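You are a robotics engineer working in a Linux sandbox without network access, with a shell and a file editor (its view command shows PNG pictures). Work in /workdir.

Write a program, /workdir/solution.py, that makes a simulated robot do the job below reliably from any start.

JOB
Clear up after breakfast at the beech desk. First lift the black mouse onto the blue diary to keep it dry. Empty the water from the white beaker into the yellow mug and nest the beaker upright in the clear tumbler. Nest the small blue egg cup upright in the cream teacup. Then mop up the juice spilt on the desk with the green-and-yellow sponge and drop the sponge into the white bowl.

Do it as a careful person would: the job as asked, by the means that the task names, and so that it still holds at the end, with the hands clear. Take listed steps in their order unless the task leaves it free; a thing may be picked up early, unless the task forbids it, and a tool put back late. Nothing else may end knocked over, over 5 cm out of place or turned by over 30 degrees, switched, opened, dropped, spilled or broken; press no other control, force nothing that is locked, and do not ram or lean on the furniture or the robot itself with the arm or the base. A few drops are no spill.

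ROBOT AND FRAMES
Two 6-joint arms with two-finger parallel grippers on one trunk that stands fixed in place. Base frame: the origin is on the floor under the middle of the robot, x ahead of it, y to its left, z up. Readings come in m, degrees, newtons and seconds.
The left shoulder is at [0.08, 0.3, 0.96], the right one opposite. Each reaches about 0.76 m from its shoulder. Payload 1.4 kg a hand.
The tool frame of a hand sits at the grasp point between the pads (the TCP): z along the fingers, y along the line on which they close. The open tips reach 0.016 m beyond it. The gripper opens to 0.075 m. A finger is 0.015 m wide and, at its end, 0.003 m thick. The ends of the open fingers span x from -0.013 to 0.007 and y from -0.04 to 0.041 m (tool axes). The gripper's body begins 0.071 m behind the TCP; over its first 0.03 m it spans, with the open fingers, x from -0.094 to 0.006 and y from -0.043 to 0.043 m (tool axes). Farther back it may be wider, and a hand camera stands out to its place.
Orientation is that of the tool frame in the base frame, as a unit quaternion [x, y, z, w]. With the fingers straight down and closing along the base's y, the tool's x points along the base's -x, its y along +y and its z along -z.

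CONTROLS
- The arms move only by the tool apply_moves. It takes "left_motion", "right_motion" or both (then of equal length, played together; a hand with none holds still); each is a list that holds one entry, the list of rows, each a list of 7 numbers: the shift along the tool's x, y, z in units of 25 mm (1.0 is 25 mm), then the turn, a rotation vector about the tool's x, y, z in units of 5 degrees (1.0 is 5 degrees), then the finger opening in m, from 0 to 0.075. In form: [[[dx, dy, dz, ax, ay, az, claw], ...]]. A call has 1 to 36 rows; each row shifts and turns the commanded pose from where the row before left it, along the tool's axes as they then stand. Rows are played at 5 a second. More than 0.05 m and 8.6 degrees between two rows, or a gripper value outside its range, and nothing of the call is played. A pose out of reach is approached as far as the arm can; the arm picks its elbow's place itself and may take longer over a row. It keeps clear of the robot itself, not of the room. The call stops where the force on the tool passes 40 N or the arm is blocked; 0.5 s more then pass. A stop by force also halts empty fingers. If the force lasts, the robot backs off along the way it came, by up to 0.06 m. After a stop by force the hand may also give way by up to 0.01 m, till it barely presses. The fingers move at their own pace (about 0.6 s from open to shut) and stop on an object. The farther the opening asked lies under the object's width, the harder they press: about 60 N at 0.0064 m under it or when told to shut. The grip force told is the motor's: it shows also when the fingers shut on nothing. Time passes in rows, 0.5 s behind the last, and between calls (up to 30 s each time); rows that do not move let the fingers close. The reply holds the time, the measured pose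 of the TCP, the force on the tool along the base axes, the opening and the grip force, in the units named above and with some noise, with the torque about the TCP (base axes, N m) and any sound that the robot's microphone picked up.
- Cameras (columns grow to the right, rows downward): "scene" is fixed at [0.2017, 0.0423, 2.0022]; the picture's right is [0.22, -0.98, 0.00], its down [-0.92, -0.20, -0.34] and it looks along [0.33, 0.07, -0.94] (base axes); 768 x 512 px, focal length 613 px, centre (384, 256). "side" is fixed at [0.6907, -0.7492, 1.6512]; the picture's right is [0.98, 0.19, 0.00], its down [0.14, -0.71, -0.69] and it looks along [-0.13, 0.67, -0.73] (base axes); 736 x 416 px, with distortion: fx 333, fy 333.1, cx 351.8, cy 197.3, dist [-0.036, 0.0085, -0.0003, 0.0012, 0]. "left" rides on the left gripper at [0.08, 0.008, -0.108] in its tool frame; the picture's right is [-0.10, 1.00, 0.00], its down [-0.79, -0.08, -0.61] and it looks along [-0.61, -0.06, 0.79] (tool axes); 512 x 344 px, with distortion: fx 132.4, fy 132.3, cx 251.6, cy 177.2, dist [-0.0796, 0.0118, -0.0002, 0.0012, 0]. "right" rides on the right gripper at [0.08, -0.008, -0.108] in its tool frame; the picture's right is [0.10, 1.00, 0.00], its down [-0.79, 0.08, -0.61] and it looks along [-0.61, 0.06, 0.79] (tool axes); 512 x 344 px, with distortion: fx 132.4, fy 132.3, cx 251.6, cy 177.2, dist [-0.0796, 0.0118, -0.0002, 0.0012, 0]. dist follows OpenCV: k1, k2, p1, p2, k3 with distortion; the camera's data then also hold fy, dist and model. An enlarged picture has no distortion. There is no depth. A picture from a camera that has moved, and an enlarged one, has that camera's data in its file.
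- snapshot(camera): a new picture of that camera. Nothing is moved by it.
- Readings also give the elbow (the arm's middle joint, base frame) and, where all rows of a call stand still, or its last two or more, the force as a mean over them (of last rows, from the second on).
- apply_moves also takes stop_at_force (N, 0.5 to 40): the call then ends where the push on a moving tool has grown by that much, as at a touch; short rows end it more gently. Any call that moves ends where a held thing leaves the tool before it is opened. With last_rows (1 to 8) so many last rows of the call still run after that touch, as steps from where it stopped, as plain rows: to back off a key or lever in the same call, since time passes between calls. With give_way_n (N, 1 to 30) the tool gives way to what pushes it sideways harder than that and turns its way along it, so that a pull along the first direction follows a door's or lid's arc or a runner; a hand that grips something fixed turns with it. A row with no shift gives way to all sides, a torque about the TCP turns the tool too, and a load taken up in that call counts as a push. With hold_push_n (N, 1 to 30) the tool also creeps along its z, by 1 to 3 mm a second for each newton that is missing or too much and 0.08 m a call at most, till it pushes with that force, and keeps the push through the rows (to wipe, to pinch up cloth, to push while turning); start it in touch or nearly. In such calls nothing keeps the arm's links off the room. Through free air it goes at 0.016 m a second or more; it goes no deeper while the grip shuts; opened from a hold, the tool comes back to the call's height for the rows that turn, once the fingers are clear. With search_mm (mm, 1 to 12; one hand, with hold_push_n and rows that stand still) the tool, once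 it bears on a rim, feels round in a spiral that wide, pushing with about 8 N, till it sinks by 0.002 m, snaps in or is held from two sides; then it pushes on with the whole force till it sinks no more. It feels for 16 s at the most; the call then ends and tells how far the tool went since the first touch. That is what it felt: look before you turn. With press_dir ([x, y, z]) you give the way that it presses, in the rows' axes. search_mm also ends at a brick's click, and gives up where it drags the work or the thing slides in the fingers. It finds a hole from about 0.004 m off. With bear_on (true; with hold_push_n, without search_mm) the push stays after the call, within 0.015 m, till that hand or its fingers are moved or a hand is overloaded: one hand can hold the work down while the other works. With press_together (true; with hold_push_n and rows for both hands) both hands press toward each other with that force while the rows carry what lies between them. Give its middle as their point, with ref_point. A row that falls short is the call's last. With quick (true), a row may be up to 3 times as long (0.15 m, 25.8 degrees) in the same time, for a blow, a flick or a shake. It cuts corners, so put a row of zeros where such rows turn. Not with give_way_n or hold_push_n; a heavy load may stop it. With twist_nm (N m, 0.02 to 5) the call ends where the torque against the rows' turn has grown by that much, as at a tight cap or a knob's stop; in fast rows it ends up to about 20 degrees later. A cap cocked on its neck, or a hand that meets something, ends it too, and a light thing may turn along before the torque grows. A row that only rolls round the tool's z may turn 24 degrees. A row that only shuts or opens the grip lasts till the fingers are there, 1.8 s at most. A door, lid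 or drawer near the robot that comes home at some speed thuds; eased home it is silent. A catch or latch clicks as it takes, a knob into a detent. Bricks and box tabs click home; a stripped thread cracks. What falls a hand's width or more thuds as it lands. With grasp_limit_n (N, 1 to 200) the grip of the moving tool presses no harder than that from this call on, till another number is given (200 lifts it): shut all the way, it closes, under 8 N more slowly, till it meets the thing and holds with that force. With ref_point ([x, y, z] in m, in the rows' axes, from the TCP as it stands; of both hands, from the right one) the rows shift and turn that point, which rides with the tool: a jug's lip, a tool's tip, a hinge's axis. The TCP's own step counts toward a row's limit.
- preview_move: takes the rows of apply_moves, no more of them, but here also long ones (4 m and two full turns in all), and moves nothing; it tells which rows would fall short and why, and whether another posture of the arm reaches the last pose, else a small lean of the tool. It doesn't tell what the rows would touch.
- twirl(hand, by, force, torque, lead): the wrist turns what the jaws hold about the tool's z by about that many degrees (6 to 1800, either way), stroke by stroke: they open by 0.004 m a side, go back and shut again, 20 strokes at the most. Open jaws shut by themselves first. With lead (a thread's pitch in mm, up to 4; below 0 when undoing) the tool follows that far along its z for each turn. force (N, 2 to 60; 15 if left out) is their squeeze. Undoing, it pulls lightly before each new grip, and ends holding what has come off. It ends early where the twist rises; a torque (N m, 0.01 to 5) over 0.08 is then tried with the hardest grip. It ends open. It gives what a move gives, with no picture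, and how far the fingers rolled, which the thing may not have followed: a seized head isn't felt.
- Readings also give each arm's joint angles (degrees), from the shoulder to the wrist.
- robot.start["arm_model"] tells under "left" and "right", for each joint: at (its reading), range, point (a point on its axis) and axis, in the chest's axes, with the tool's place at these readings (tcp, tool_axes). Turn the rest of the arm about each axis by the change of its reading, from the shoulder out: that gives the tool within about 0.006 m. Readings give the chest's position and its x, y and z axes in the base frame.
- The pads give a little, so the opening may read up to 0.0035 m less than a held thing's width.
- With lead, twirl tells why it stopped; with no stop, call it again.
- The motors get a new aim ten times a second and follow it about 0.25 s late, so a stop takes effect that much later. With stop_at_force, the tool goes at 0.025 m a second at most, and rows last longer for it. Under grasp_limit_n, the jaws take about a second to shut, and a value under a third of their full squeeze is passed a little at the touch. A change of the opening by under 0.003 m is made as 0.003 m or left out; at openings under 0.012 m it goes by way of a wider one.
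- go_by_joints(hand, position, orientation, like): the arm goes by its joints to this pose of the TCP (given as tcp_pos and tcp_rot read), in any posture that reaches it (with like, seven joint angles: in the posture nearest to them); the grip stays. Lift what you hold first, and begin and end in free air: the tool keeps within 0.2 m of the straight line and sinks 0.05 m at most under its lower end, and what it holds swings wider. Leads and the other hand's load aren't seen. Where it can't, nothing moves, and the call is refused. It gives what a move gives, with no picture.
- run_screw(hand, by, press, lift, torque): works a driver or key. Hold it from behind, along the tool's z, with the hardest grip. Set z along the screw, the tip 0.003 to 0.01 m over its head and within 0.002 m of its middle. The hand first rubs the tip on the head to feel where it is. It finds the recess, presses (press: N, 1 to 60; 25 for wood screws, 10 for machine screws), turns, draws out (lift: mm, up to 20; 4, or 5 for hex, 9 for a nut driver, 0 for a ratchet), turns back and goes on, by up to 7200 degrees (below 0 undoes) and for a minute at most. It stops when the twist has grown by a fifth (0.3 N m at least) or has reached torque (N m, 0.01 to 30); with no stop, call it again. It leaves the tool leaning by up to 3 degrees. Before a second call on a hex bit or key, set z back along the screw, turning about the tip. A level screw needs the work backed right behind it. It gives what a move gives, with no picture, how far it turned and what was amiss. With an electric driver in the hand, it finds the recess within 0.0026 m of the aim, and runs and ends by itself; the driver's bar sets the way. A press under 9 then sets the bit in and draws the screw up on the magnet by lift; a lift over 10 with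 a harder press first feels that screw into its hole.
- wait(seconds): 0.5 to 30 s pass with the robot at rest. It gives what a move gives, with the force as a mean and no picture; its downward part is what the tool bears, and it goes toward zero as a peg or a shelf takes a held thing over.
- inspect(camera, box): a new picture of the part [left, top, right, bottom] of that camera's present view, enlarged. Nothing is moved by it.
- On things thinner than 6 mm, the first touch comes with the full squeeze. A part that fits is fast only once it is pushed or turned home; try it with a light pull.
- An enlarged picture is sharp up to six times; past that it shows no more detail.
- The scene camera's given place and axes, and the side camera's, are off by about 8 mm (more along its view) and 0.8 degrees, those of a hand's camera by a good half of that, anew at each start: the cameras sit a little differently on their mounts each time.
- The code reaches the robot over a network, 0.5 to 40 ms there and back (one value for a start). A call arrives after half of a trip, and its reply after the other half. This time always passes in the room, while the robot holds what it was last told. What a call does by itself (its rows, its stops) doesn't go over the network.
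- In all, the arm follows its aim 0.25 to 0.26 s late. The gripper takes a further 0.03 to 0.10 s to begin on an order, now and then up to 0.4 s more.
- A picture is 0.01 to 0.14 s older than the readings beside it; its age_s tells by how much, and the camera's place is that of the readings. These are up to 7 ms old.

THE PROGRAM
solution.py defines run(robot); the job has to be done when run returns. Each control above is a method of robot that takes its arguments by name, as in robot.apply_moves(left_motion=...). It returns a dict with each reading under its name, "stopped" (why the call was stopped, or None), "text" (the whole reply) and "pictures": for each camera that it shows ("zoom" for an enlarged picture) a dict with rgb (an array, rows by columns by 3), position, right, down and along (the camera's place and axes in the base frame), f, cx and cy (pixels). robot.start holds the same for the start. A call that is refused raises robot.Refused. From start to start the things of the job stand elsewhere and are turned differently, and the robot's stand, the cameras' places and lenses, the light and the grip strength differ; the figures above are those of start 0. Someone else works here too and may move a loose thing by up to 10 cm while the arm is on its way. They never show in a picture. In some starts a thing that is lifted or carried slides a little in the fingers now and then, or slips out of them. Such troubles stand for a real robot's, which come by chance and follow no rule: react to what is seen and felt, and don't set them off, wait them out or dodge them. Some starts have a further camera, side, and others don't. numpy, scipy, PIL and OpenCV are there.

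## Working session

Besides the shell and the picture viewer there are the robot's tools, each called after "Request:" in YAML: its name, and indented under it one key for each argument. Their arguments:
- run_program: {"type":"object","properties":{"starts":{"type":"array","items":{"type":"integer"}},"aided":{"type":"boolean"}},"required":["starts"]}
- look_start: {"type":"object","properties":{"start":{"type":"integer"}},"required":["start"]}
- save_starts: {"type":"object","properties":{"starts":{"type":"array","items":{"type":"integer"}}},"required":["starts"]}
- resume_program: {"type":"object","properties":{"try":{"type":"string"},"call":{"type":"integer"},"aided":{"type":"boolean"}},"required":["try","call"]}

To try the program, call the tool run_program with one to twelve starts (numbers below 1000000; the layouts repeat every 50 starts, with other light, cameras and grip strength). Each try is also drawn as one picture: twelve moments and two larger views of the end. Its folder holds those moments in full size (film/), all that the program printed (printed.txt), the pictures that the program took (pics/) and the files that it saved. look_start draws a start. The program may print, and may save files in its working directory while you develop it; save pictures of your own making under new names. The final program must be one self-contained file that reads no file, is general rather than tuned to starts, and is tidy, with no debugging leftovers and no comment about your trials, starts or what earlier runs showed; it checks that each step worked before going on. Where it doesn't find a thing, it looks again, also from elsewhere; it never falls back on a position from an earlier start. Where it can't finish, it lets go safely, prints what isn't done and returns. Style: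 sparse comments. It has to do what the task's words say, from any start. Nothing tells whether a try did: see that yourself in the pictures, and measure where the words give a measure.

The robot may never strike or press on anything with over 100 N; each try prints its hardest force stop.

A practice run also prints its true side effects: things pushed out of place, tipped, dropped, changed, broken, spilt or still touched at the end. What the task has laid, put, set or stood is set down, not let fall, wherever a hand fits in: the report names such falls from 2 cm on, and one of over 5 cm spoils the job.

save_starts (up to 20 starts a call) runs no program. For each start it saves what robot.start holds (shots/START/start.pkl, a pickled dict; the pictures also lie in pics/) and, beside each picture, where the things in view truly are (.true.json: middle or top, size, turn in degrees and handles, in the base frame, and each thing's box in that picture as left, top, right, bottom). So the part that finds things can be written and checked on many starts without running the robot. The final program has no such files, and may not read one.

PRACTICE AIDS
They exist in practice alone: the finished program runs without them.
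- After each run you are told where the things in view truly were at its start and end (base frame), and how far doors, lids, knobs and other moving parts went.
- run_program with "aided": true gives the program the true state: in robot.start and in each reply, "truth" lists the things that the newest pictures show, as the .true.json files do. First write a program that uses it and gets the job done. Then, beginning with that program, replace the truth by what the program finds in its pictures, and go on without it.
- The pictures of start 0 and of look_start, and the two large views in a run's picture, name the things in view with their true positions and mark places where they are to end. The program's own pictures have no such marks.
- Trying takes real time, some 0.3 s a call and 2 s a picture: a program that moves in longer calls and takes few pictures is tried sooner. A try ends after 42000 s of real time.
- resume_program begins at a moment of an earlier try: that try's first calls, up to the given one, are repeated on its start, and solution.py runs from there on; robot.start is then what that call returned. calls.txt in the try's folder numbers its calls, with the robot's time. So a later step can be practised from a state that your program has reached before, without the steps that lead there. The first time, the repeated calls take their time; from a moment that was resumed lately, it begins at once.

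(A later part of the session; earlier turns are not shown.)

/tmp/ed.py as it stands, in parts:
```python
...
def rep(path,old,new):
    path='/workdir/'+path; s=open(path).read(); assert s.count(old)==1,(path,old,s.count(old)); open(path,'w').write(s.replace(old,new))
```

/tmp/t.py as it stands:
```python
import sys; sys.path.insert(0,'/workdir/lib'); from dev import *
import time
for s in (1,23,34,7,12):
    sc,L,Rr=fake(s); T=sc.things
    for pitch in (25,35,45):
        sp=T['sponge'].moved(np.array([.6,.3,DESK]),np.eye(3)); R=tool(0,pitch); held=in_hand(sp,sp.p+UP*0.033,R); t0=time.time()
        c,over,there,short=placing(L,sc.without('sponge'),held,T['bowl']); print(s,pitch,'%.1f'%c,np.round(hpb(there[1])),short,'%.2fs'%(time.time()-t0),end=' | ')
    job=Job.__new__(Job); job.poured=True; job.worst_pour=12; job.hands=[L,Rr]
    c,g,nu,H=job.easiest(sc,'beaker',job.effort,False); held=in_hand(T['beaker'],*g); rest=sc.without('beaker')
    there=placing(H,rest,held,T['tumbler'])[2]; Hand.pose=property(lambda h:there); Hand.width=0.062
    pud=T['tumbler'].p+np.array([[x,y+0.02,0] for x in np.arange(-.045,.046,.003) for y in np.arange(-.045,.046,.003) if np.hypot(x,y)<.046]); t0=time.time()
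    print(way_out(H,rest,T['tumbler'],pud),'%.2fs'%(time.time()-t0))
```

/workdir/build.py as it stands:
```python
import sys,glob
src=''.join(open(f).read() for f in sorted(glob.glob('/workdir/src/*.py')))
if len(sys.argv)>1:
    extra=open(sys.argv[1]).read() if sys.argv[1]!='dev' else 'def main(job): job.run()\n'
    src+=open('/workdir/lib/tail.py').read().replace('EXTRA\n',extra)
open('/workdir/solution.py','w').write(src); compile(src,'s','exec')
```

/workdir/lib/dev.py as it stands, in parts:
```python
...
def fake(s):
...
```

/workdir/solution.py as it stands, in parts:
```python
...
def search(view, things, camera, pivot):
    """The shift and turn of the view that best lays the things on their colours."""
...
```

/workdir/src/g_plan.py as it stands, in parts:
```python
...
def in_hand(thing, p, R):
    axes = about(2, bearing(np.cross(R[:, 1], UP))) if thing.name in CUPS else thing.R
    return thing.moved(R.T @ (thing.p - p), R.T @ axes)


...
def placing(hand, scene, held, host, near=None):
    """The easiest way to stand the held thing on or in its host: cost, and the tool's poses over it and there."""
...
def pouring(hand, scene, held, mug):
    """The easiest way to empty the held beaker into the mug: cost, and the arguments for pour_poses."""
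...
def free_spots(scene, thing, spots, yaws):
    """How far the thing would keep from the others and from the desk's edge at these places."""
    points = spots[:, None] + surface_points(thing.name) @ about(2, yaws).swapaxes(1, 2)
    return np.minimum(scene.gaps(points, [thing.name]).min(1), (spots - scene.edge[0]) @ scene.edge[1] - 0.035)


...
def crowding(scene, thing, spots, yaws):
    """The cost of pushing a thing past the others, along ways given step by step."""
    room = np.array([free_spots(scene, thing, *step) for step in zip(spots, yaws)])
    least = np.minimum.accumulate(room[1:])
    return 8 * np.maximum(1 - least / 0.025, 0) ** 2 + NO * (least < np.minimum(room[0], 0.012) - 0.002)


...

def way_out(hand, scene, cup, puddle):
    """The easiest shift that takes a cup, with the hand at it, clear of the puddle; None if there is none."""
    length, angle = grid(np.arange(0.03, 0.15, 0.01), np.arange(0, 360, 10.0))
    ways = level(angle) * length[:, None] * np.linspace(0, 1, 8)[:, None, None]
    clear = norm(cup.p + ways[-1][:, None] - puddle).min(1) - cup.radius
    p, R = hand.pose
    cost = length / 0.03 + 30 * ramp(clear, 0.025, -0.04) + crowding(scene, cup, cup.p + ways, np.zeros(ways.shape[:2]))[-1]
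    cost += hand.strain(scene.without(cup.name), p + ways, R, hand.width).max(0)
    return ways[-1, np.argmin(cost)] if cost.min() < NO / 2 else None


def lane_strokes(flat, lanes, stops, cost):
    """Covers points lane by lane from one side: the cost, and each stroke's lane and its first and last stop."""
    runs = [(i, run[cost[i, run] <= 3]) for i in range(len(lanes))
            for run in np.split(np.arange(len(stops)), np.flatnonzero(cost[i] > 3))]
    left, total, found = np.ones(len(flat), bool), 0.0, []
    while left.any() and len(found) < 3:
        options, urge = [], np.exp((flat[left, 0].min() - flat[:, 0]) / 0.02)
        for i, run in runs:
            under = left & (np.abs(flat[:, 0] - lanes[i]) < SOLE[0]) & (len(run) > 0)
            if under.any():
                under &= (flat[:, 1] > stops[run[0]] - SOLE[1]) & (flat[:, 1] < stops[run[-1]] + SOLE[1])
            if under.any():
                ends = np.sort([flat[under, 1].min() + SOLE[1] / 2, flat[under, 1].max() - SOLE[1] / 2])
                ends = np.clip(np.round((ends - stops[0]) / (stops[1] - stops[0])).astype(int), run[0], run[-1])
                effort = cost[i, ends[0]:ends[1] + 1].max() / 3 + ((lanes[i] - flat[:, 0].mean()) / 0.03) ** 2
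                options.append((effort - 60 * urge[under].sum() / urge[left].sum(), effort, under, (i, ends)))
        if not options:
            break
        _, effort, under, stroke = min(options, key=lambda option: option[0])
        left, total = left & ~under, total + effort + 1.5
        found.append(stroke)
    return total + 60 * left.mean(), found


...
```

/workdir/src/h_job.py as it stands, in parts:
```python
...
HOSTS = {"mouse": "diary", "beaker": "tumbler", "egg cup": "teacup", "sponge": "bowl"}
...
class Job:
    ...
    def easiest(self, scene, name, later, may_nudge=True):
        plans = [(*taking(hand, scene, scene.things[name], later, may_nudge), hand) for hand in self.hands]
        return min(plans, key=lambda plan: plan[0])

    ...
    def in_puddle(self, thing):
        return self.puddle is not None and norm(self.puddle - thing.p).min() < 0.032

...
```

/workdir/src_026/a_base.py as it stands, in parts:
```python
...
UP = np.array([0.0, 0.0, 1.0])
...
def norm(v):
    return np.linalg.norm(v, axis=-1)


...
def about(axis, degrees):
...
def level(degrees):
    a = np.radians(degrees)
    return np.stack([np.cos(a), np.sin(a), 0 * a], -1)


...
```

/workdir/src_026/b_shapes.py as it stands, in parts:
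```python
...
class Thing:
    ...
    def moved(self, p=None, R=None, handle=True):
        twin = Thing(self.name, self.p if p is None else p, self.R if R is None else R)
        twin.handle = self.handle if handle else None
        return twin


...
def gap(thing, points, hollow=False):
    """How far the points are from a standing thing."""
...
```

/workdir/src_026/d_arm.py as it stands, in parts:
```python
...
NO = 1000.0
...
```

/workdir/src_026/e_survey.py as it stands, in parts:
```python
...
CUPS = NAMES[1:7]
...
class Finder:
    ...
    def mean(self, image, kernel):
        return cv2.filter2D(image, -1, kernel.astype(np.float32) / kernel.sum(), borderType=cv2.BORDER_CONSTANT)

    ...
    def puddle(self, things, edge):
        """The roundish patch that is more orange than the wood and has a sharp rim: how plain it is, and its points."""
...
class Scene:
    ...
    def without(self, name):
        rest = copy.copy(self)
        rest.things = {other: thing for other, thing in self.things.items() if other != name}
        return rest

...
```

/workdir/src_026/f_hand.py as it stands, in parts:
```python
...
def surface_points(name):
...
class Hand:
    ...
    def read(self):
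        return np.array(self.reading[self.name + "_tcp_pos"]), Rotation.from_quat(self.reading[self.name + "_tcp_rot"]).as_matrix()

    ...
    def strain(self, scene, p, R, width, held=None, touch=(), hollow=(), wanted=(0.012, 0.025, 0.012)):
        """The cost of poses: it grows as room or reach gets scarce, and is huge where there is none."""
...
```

View /workdir/view/a.png

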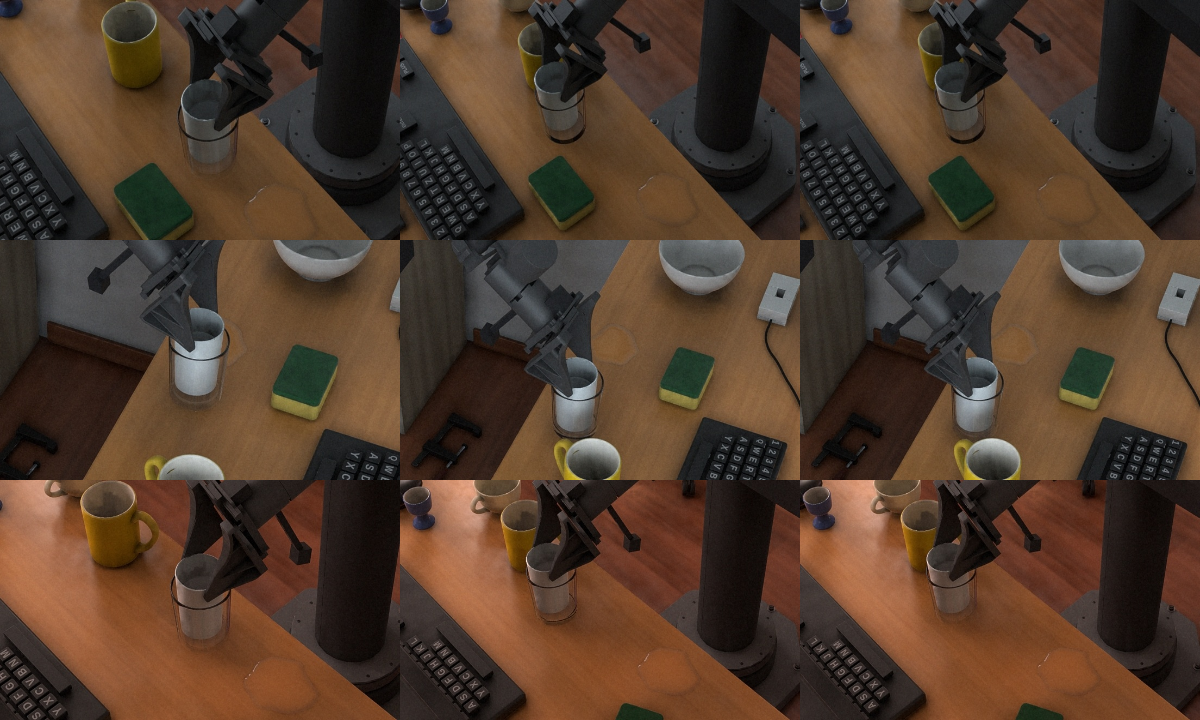

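```bash
cd /workdir && export OMP_NUM_THREADS=1 && python3 - <<'E'
import sys,re; sys.path.insert(0,'/workdir/lib')
from ed import *
s=open('src/g_plan.py').read()
a=s.index('def way_out('); b=s.index('def lane_strokes(')
s=s[:a]+'''def way_out(hand, scene, cup, puddle):
    """The shift that takes a cup, with the hand at it, farthest out of the puddle but not out of place; or None."""
    ways = level(np.arange(0, 360, 10.0)) * np.linspace(0, 0.042, 5)[:, None, None]
    p, R = hand.pose
    cost = crowding(scene, cup, cup.p + ways, np.zeros(ways.shape[:2]))[-1] - 500 * norm(cup.p + ways[-1] - puddle.mean(0))
    cost += hand.strain(scene.without(cup.name), p + ways, R, hand.width).max(0)
    return ways[-1, np.argmin(cost)] if cost.min() < -500 * norm(cup.p - puddle.mean(0)) else None


'''+s[b:]
open('src/g_plan.py','w').write(s)
rep('src/h_job.py',".min() < 0.032",".min() < 0.036")
E
python3 /tmp/t.py | sed 's/.*| //'; cat src/a_base.py src/d_arm.py
```

```text
[-0.    -0.042  0.   ] 0.01s
[ 0.007 -0.041  0.   ] 0.01s
[-0.    -0.042  0.   ] 0.01s
[-0.    -0.042  0.   ] 0.01s
[-0.    -0.042  0.   ] 0.01s
"""Clears the breakfast desk: mouse onto diary, water into mug, cups nested, juice mopped up."""
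import contextlib
import copy
import functools
import itertools

import cv2
import numpy as np
from scipy.spatial.transform import Rotation

DESK = 0.79
UP = np.array([0.0, 0.0, 1.0])


class Trouble(Exception):
    """A step did not work out and cannot go on as planned."""


class Hopeless(Trouble):
    """A step that is not worth another try."""


def unit(v):
    v = np.asarray(v, float)
    return v / (np.linalg.norm(v, axis=-1, keepdims=True) + 1e-12)


def norm(v):
    return np.linalg.norm(v, axis=-1)


def turn(vector):
    return Rotation.from_rotvec(vector).as_matrix()


def turn_of(matrix):
    return Rotation.from_matrix(matrix).as_rotvec()


def about(axis, degrees):
    a, i, j = np.radians(degrees), (axis + 1) % 3, (axis + 2) % 3
    R = np.zeros(np.shape(a) + (3, 3))
    R[..., axis, axis] = 1
    R[..., i, i] = R[..., j, j] = np.cos(a)
    R[..., j, i], R[..., i, j] = np.sin(a), -np.sin(a)
    return R


def level(degrees):
    a = np.radians(degrees)
    return np.stack([np.cos(a), np.sin(a), 0 * a], -1)


def bearing(v):
    return float(np.degrees(np.arctan2(v[1], v[0])))


def wrap(degrees, period=360):
    return (degrees + period / 2) % period - period / 2


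def ramp(x, low, high):
    return np.clip((x - low) / (high - low), 0, 1)


# ---------------------------------------------------------------- the arm's geometry

DOWN = np.diag([-1.0, 1.0, -1.0])
OPEN = 0.075
NO = 1000.0


def tool(heading, pitch, bank=0.0):
    """Tool axes: fingers leaning by pitch toward heading, the closing line tilted by bank."""
    heading, pitch, bank = np.broadcast_arrays(heading, pitch, bank)
    return about(2, heading) @ about(0, bank) @ about(1, -pitch) @ DOWN


class Chain:
    """Closed-form kinematics. Joints: heading, shoulder, elbow, wrist pitch, wrist yaw, roll."""

    def __init__(self, start, hand):
        model = start["arm_model"][hand]
        point = np.array(model["point"]) + start["chest position"]
        axis = unit(model["axis"])
        R = Rotation.from_matrix(np.array(model["tool_axes"]).T).as_matrix()
        tcp = np.array(model["tcp"]) + start["chest position"]
        wrist = point[6] + axis[6] * ((point[5] - point[6]) @ axis[6])
        self.base = point[0] * [1, 1, 0]
        self.wrist = R.T @ (wrist - tcp)
        flat = about(2, -bearing(wrist - self.base))
        shoulder, elbow, hinge, wrist = ((np.array([point[1], point[3], point[4], wrist]) - self.base) @ flat.T)[:, ::2]
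        self.shoulder = shoulder
        self.upper, self.fore, self.neck = norm(elbow - shoulder), norm(hinge - elbow), norm(wrist - hinge)
        z = flat @ R[:, 2]
        now = np.cumsum(np.array(model["at"])[[1, 3, 4]])
        self.zero = now + [bearing(elbow - shoulder), bearing(hinge - elbow), bearing([-z[2], z[0]])]
        limits = np.array(model["range"], float)[[0, 1, 3, 4, 5, 6]]
        limits[0], limits[1, 0] = (-80, 80), -45
        limits[4] -= limits[4].mean()
        self.low, self.high = limits.T

    def forward(self, q):
        """TCP, tool axes, and the joints' places and axes."""
        q = np.asarray(q, float)
        angle = np.radians(self.zero - np.cumsum(q[..., 1:4], -1))[..., None]
        out = level(q[..., 0])
        side = np.cross(UP, out)
        shoulder = self.base + out * self.shoulder[0] + UP * self.shoulder[1]
        elbow = shoulder + self.upper * (out * np.cos(angle[..., 0, :]) + UP * np.sin(angle[..., 0, :]))
        hinge = elbow + self.fore * (out * np.cos(angle[..., 1, :]) + UP * np.sin(angle[..., 1, :]))
        neck = out * np.sin(angle[..., 2, :]) - UP * np.cos(angle[..., 2, :])
        wrist = hinge + self.neck * neck
        R = (about(2, q[..., 0]) @ about(1, -np.degrees(angle[..., 2, 0])) @ about(0, q[..., 4])
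             @ DOWN @ about(2, q[..., 5]))
        places = np.stack([self.base + 0 * out, shoulder, elbow, hinge, wrist, wrist], -2)
        axes = np.stack([UP + 0 * out, side, side, side, np.cross(neck, side), R[..., 2]], -2)
        return wrist - R @ self.wrist, R, places, axes

    def inverse(self, p, R):
        """Joints for a pose, and how many degrees they keep from their ends (below zero: out of reach)."""
        wrist = p + R @ self.wrist - self.base
        heading = np.degrees(np.arctan2(wrist[..., 1], wrist[..., 0]))
        local = about(2, -heading) @ R
        pitch = np.arctan2(local[..., 0, 2], -local[..., 2, 2])
        yaw = np.degrees(np.arcsin(np.clip(local[..., 1, 2], -1, 1)))
        roll = np.degrees(np.arctan2(local[..., 1, 0], local[..., 1, 1]))
        x = norm(wrist[..., :2]) - self.neck * np.sin(pitch) - self.shoulder[0]
        z = wrist[..., 2] + self.neck * np.cos(pitch) - self.shoulder[1]
        span = np.hypot(x, z)
        bend = np.arccos(np.clip((span ** 2 - self.upper ** 2 - self.fore ** 2) / (2 * self.upper * self.fore), -1, 1))
        # A straight elbow may fold the wrong way.
        bend = np.maximum(bend, np.radians(15))
        upper = np.arctan2(z, x) + np.arctan2(self.fore * np.sin(bend), self.upper + self.fore * np.cos(bend))
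        sums = self.zero - np.degrees(np.stack([upper, upper - bend, pitch], -1))
        q = np.concatenate([heading[..., None], np.diff(sums, axis=-1, prepend=0), yaw[..., None], roll[..., None]], -1)
        spare = np.minimum(q - self.low, self.high - q).min(-1)
        return q, np.minimum(spare, (self.upper + self.fore - 0.011 - span) * 215)


@functools.lru_cache(64)
def hand_points(width, camera_side):
    """Balls (x, y, z, radius) that fill the hand, in tool axes, and how many of them are the fingers'."""
    fingers, rest = [], []
    for side in (-1, 1):
        for z, far, thick in ((0.0145, -0.008, 0.003), (0.008, -0.015, 0.004), (0.0, -0.022, 0.005),
                              (-0.01, -0.029, 0.008), (-0.022, -0.038, 0.012), (-0.034, -0.05, 0.018),
                              (-0.046, -0.066, 0.024)):
            r = thick / 2
            fingers += [[x, side * (width / 2 + r), z, r] for x in np.linspace(0.006 - r, far + r, 3 if z > -0.03 else 4)]
        rest += [[x, side * (width / 2 + y), -0.062, 0.01] for x in np.linspace(-0.085, -0.003, 6) for y in (0.008, 0.022)]
    rest += [[x, y, -0.086, 0.015] for x in np.linspace(-0.08, -0.008, 4) for y in (-0.029, 0, 0.029)]
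    rest += [[-0.044, 0, z, 0.031] for z in (-0.115, -0.14)] + [[-0.044, 0, -0.175, 0.042], [-0.083, 0, -0.113, 0.022]]
    rest += [[x, camera_side * 0.008 * (x + 0.044) / 0.13, -0.12, 0.008] for x in np.linspace(-0.005, 0.07, 6)]
    rest += [[0.087, camera_side * 0.009, -0.118, 0.018]]
    return np.array(fingers + rest), len(fingers)


def hand_blocks(width):
    """Convex blocks that cover what the hand hides from its own camera."""
    blocks = [np.array([[x, y, z] for x in (-0.094, 0.008) for y in (-0.07, 0.07) for z in (-0.056, -0.1)])]
    for side in (-1, 1):
        levels = ((0.017, -0.011, 0.004), (0.0, -0.025, 0.007), (-0.06, -0.09, 0.032))
        blocks.append(np.array([[x, side * (width / 2 + y), z] for z, far, thick in levels
                                for x in (far, 0.007) for y in (-0.001, thick)]))
    return blocks


def tool_view(picture, p, R):
    """A hand camera's picture with the camera's place in tool axes."""
    view = View(picture)
    view.p, view.R = R.T @ (view.p - p), R.T @ view.R
    return view


def mount_error(view, width):
    """Where the hand camera sits against its given place, from the fingertips in its picture."""
    fingers = [Thing("finger" + sign, [0, float(sign + "0.5") * width, 0]) for sign in "-+"]
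    given = view.p.copy()
    spread = np.diag(np.r_[[0.004] * 3, [0.004] * 3] ** 2)
    start = search(view, fingers, spread, np.zeros(3))
    share, _ = fit(view, fingers, {}, spread, np.zeros(3), start=start)
    return view.p - given, min(share.get(f.name, (0, 0))[0] for f in fingers)
```

```bash
cd /workdir && export OMP_NUM_THREADS=1 && cat > tools/disturb.py <<'E'
import sys; sys.path.insert(0,'/workdir/lib'); from dev import *
for s in map(int,sys.argv[1:]):
    rng=np.random.default_rng(s); sc0,L,Rr=fake(s)
    job=Job.__new__(Job); job.worst_pour=12; job.hands=[L,Rr]
    for n,count in (('egg cup',8),('tumbler',3),('mug',3),('teacup',2),('beaker',2)):
        k=0
        for _ in range(200):
            if k>=count: break
            sc=copy.copy(sc0); T=sc.things=dict(sc0.things); T['mouse']=T['mouse'].moved(T['diary'].p+UP*.02,about(2,0))
            if n in('egg cup','teacup'): T['beaker']=T['beaker'].moved(T['tumbler'].p+UP*.012)
            t=T[n].moved(T[n].p+level(rng.uniform(0,360))*rng.uniform(.05,.1))
            if free_spots(sc,t,t.p[None],np.zeros(1))[0]<0.008 or any(gap(t,o.p+surface_points(o.name)@o.R.T).min()<0.008 for o in T.values() if o.name!=n and o.name in CUPS): continue
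            k+=1; T[n]=t; g='egg cup' if n in('egg cup','teacup') else 'beaker'; job.poured=g!='beaker'
            c,gr,_,H=job.easiest(sc,g,job.effort); ex=''
            if c>=NO/2 or c>12:
                c0=job.easiest(sc,g,lambda *_:0)[0]; ex='grip alone %.1f'%c0
                if gr[0] is not None:
                    held=in_hand(T[g],*gr); ex+=' place %.1f'%placing(H,sc.without(g),held,T[HOSTS[g]])[0]
                    if g=='beaker': ex+=' pour %.1f'%pouring(H,sc.without(g),held,T['mug'])[0]
            print(s,n.replace(' ',''),'%.1f'%c,np.round(t.p[:2],3),H.name,ex,flush=True)
E
(python3 tools/disturb.py $(seq 0 2 39) > /tmp/r1.txt 2>&1 &  python3 tools/disturb.py $(seq 1 2 39) > /tmp/r2.txt 2>&1; wait); cat /tmp/r1.txt /tmp/r2.txt > /tmp/r.txt; awk '{n[$2]++; if($3>12)a[$2]++; if($3>35)b[$2]++; if($3>=500)c[$2]++} END{for(k in n)print k,n[k],a[k]+0,b[k]+0,c[k]+0}' /tmp/r.txt; awk '$3>35' /tmp/r.txt | sort -k2,2 | head -70
```

```text
teacup 80 0 0 0
tumbler 120 12 0 0
eggcup 320 0 0 0
beaker 80 6 0 0
mug 120 10 1 1
15 mug 500.0 [ 0.681 -0.077] left grip alone 500.0
```

```bash
cd /workdir && awk '$3>12' /tmp/r.txt | sort -k3,3nr | head -16; sed -n 1,75p src/c_view.py
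```

```text
15 mug 500.0 [ 0.681 -0.077] left grip alone 500.0
17 mug 24.8 [ 0.678 -0.121] left grip alone 0.1 place 4.7 pour 1000.0
17 tumbler 24.8 [0.587 0.178] left grip alone 0.1 place 4.7 pour 1000.0
23 mug 21.0 [ 0.719 -0.002] left grip alone 0.1 place 4.8 pour 15.0
17 tumbler 20.6 [0.611 0.243] left grip alone 0.2 place 4.8 pour 7.9
1 mug 20.0 [ 0.718 -0.012] left grip alone 0.0 place 4.8 pour 14.2
39 beaker 19.0 [0.631 0.136] right grip alone 0.0 place 4.8 pour 1.8
15 mug 18.3 [ 0.605 -0.023] right grip alone 13.0 place 4.8 pour 0.6
10 beaker 17.4 [0.713 0.122] left grip alone 0.8 place 4.8 pour 8.9
10 beaker 17.3 [0.701 0.142] left grip alone 0.3 place 4.8 pour 8.9
39 tumbler 16.7 [0.557 0.094] right grip alone 0.3 place 4.8 pour 3.5
31 beaker 16.6 [0.65  0.087] left grip alone 0.2 place 4.8 pour 5.9
34 tumbler 16.3 [0.689 0.19 ] left grip alone 11.5 place 4.8 pour 0.0
17 beaker 16.2 [0.713 0.125] left grip alone 0.2 place 4.8 pour 7.9
17 tumbler 16.2 [0.582 0.294] left grip alone 0.0 place 4.8 pour 7.9
10 tumbler 14.7 [0.564 0.002] left grip alone 0.4 place 4.8 pour 6.4


# ---------------------------------------------------------------- pictures

class View:
    """An undistorted picture with its camera, and how much each pixel looks like each colour."""

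    def __init__(self, picture):
        self.raw = picture["rgb"].astype(np.float32)
        self.rgb = cv2.GaussianBlur(self.raw, (0, 0), 0.7)
        self.size = np.array(self.rgb.shape[1::-1])
        self.f = float(picture["f"])
        self.centre = np.array([picture["cx"], picture["cy"]], float) - 0.5
        self.p = np.array(picture["position"], float)
        self.R = Rotation.from_matrix(np.array([picture[k] for k in ("right", "down", "along")]).T).as_matrix()
        self.hidden = np.zeros(self.rgb.shape[:2], np.float32)

    def like(self):
        return colours(self.rgb)

    def tint(self):
        return np.log((self.rgb[..., 0] + 4) / (self.rgb[..., 2] + 4))

    def project(self, points):
        c = (points - self.p) @ self.R
        return c[..., :2] / np.maximum(c[..., 2:], 1e-3) * self.f + self.centre

    def depth(self, points):
        return (points - self.p) @ self.R[:, 2]

    def rays(self, uv):
        xy = (np.asarray(uv, float) - self.centre) / self.f
        return np.concatenate([xy, np.ones_like(xy[..., :1])], -1) @ self.R.T

    def on_plane(self, uv, z):
        rays = self.rays(uv)
        return self.p + rays * (z - self.p[2]) / rays[..., 2:]

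    def within(self, uv, margin=0):
        return np.all((uv >= margin) & (uv <= self.size - 1 - margin), -1)

    def shift(self, by, rotation, pivot):
        self.p = pivot + rotation @ (self.p - pivot) + by
        self.R = rotation @ self.R


def sample(image, uv, outside=None):
    flat = np.ascontiguousarray(uv.reshape(-1, uv.shape[-2], 2) if uv.ndim > 2 else uv[None], np.float32)
    border = cv2.BORDER_REPLICATE if outside is None else cv2.BORDER_CONSTANT
    got = cv2.remap(image, flat, None, cv2.INTER_LINEAR, borderMode=border, borderValue=outside or 0)
    return got.reshape(uv.shape[:-1] + image.shape[2:])


def disc(radius):
    return cv2.getStructuringElement(cv2.MORPH_ELLIPSE, (2 * radius + 1, 2 * radius + 1))


def colours(rgb):
    hue, sat, val = cv2.split(cv2.cvtColor(rgb / 255, cv2.COLOR_RGB2HSV))

    def band(low, high, soft):
        return ramp(hue, low - soft, low) * ramp(hue, high + soft, high)

    like = {
        "wood": band(22, 37, 5) * ramp(sat, 0.3, 0.42) * ramp(val, 0.1, 0.18),
        "yellow": band(45, 65, 5) * ramp(sat, 0.35, 0.55) * ramp(val, 0.08, 0.15),
        "blue": band(210, 245, 12) * ramp(sat, 0.25, 0.42) * ramp(val, 0.08, 0.16),
        "green": band(95, 170, 20) * ramp(sat, 0.22, 0.4) * ramp(val, 0.04, 0.09),
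        "white": ramp(sat, 0.42, 0.28) * ramp(val, 0.14, 0.24),
    }
    like["foam"] = np.maximum(like["green"], like["yellow"])
    like["yellow cup"] = np.maximum(like["yellow"], 0.5 * like["white"])
    like["blue cup"] = np.maximum(like["blue"], 0.5 * like["white"])
```

```bash
cd /workdir && python3 build.py && python3 - <<'E'
import ast,re,collections
s=open('solution.py').read(); t=ast.parse(s)
names=collections.Counter(re.findall(r'[A-Za-z_]\w*',s))
defs=[n.name for n in ast.walk(t) if isinstance(n,(ast.FunctionDef,ast.ClassDef))]+[x.id for n in t.body if isinstance(n,ast.Assign) for y in n.targets for x in ast.walk(y) if isinstance(x,ast.Name)]
print('once:',[d for d in defs if names[d]<2])
for f in ast.walk(t):
    if isinstance(f,ast.FunctionDef):
        st={x.id for x in ast.walk(f) if isinstance(x,ast.Name) and isinstance(x.ctx,ast.Store)}|{a.arg for a in f.args.args}
        ld={x.id for x in ast.walk(f) if isinstance(x,ast.Name) and isinstance(x.ctx,ast.Load)}
        u=st-ld-{'_','self'}
        if u: print(f.name,u)
attrs=collections.Counter(x.attr for x in ast.walk(t) if isinstance(x,ast.Attribute) and isinstance(x.ctx,ast.Load))
print('attrs never read',{x.attr for x in ast.walk(t) if isinstance(x,ast.Attribute) and isinstance(x.ctx,ast.Store)}-set(attrs))
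L=s.splitlines(); print(len(L),'lines; >120:',sum(len(l)>120 for l in L),'max',max(map(len,L)))
for i,l in enumerate(L):
    if len(l)>120: print(i+1,len(l),l.strip()[:60])
print([l.strip() for l in L if re.search(r'^\s*#|  # ',l) and '--' not in l])
E
```

```text
once: []
tumbler_lines {'spacing'}
attrs never read set()
2031 lines; >120: 28 max 131
142 127 corners = [[x, y, z] for x in (0.03, HANDLE[self.name]) for 
174 124 distance = np.minimum(distance, outside(np.abs(x - thing.rad
382 131 if thing.name == "tumbler" and only in (None, "tumbler") and
562 122 fingers += [[x, side * (width / 2 + r), z, r] for x in np.li
563 123 rest += [[x, side * (width / 2 + y), -0.062, 0.01] for x in 
691 121 score = sum(cv2.filter2D(e, -1, (ring * k / ring.sum()).asty
698 124 return [(value, Thing(name, self.place(at, cup.top[2], foot)
746 122 inside = x < 0.08 and y < 0.035 if host.name == "diary" else
756 121 score = sum(sample(like, self.view.project(points + UP * cup
781 121 x, heading = (grid.ravel() for grid in np.meshgrid(np.arange
872 124 return outside(self.clutter[down, right].reshape(points.shap
927 124 load = np.stack([norm((places[..., 4, :] - hand.chain.base)[
1002 131 return np.array(self.reading[self.name + "_tcp_pos"]), Rotat
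1032 123 p, R = np.broadcast_to(p, shape + (3,)).reshape(-1, 3), np.b
1143 121 corners = [(p + UP * max(height - p[2], 0) - back * level(se
1150 121 zip(poses, poses[1:], (int(length / 0.02) + 1 for length in 
1269 123 cost[ok] += hand.strain(scene, p[ok], R[ok], min(width + 0.0
1293 129 total = costs.min(0).mean(1) + costs.min(0).max(1) + np.inte
1335 125 """The cost of taking a thing from a new place; where that i
1366 123 total = total[worth] + hand.strain(others, places - UP * 0.0
1383 126 p = mouse.p + mouse.R @ (half * level(angle)) + UP * (0.009 
1410 130 cost = np.maximum(cost, ease + (short / 0.01) ** 2 + hand.st
1415 129 total = cost.min() + crowded[k - 1] + k / 6 + np.interp(k * 
1453 123 cost = crowding(scene, cup, cup.p + ways, np.zeros(ways.shap
1488 131 lanes, stops = (np.arange(low - 0.8 * half, high + half, 0.0
1552 121 if name in before and name in scene.things and norm(before[n
2022 121 undone = ["the %s is not on or in the %s (%s)" % (name, host
2024 123 undone += ["the beaker is not emptied"] * (not self.poured) 
['# A straight elbow may fold the wrong way.', '# Seen from right above, a cup shows none of its colour.', '# A load is kept over the desk.', "# Held by the fingers' ends, it pours past them.", '# The fingers slide along it a little, so it turns less than they do.', '# The soft arm rises as the beaker gets lighter.']
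```

```bash
cd /workdir && for n in 142 174 382 562 563 691 698 746 756 781 872 927 1002 1032 1143 1149 1150 1269 1293 1335 1366 1383 1410 1415 1453 1488 1551 1552; do sed -n "${n}p" solution.py; done; grep -n "tumbler_lines" solution.py; sed -n '/^def tumbler_lines/,/^def /p' solution.py | head -20; sed -n 380,385p solution.py
```

```text
        corners = [[x, y, z] for x in (0.03, HANDLE[self.name]) for y in (-0.007, 0.007) for z in (0.015, self.height - 0.005)]
        distance = np.minimum(distance, outside(np.abs(x - thing.radius - reach) - reach, np.abs(y) - 0.007, above + 0.005))
        if thing.name == "tumbler" and only in (None, "tumbler") and view.p[2] > thing.top[2] + 0.3 * norm((view.p - thing.p)[:2]):
            fingers += [[x, side * (width / 2 + r), z, r] for x in np.linspace(0.006 - r, far + r, 3 if z > -0.03 else 4)]
        rest += [[x, side * (width / 2 + y), -0.062, 0.01] for x in np.linspace(-0.085, -0.003, 6) for y in (0.008, 0.022)]
        score = sum(cv2.filter2D(e, -1, (ring * k / ring.sum()).astype(np.float32)) for e, k in zip(self.edges, kernels))
        return [(value, Thing(name, self.place(at, cup.top[2], foot))) for value, at in peaks(score, 5, 12) if value > 0.12]
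            inside = x < 0.08 and y < 0.035 if host.name == "diary" else np.hypot(x, y) < host.radius - 0.6 * thing.radius
        score = sum(sample(like, self.view.project(points + UP * cup.height * part)).mean(1) for part in (0.4, 0.6, 0.8))
        x, heading = (grid.ravel() for grid in np.meshgrid(np.arange(AREA[1, 0], 0.62, 0.001), np.arange(-10, 10, 0.25)))
        return outside(self.clutter[down, right].reshape(points.shape[:-1]) - 0.001, points[..., 2] - DESK - CLUTTER_HEIGHT)
        load = np.stack([norm((places[..., 4, :] - hand.chain.base)[..., :2]) - 0.45] * 2 + [norm(R[..., :2, 2]) - 0.6], -1)
        return np.array(self.reading[self.name + "_tcp_pos"]), Rotation.from_quat(self.reading[self.name + "_tcp_rot"]).as_matrix()
        p, R = np.broadcast_to(p, shape + (3,)).reshape(-1, 3), np.broadcast_to(R, shape + (3, 3)).reshape(-1, 3, 3).copy()
                corners = [(p + UP * max(height - p[2], 0) - back * level(self.outward(p)), R) for p, R in (start, goal)]
                legs = [between(a, b, (np.arange(n) + 0.5) / n) for a, b, n in
                        zip(poses, poses[1:], (int(length / 0.02) + 1 for length in lengths)) if way_length(a, b) > 1e-4]
        cost[ok] += hand.strain(scene, p[ok], R[ok], min(width + 0.006, OPEN), hollow=[host.name], wanted=(0.004, 0.02, 1))
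    total = costs.min(0).mean(1) + costs.min(0).max(1) + np.interp(np.abs(lip), [30, 45, 60, 70, 80, 90], [1, 0, 1, 3.5, 14, 35])
    """The cost of taking a thing from a new place; where that is high, it is the lower the nearer and straighter it lies."""
            total = total[worth] + hand.strain(others, places - UP * 0.006, axes, opening, wanted=(0.016, 0.035, 1)).max(1)
    p = mouse.p + mouse.R @ (half * level(angle)) + UP * (0.009 + tip_drop(R, SHUT))[:, None] - 0.014 * R[:, :, 2] * [1, 1, 0]
            cost = np.maximum(cost, ease + (short / 0.01) ** 2 + hand.strain(scene.adding(stage), p, R, SHUT, touch=[thing.name]))
                total = cost.min() + crowded[k - 1] + k / 6 + np.interp(k * np.array([0.75, 0.88, 1]), range(k + 1), then).mean()
    cost = crowding(scene, cup, cup.p + ways, np.zeros(ways.shape[:2]))[-1] - 500 * norm(cup.p + ways[-1] - puddle.mean(0))
        lanes, stops = (np.arange(low - 0.8 * half, high + half, 0.005) for low, high, half in zip(flat.min(0), flat.max(0), SOLE))
        self.doubts = [name for name in self.doubts
                       if name in before and name in scene.things and norm(before[name].p - scene.things[name].p) < 0.01]
343:def tumbler_lines(view, thing, spacing=5.0):
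383:            P, n = tumbler_lines(view, thing)
def tumbler_lines(view, thing, spacing=5.0):
    """Points on the glass's dark rim, with their normals in the picture."""
    ring = level(np.arange(0, 360, 4.0))
    P = thing.top + ring * TUMBLER_RIM - UP * 0.0008
    uv = view.project(P)
    n = unit((view.project(P + np.cross(UP, ring) * 0.001) - uv)[:, ::-1] * [1, -1])
    keep = view.within(uv, 4) & (view.depth(P) > 0.03)
    if keep.any():
        keep &= sample(view.hidden, uv) < 0.5
    return P[keep], n[keep]


def line_offsets(view, uv, normals, width, reach):
            found[name] = (P, slopes(view, P, n), *edge_offsets(view, view.project(P), n, COLOUR[name], reach))
    for thing in things:
        if thing.name == "tumbler" and only in (None, "tumbler") and view.p[2] > thing.top[2] + 0.3 * norm((view.p - thing.p)[:2]):
            P, n = tumbler_lines(view, thing)
            if len(P) > 7:
                width = 0.0025 * view.f / view.depth(thing.top)
```

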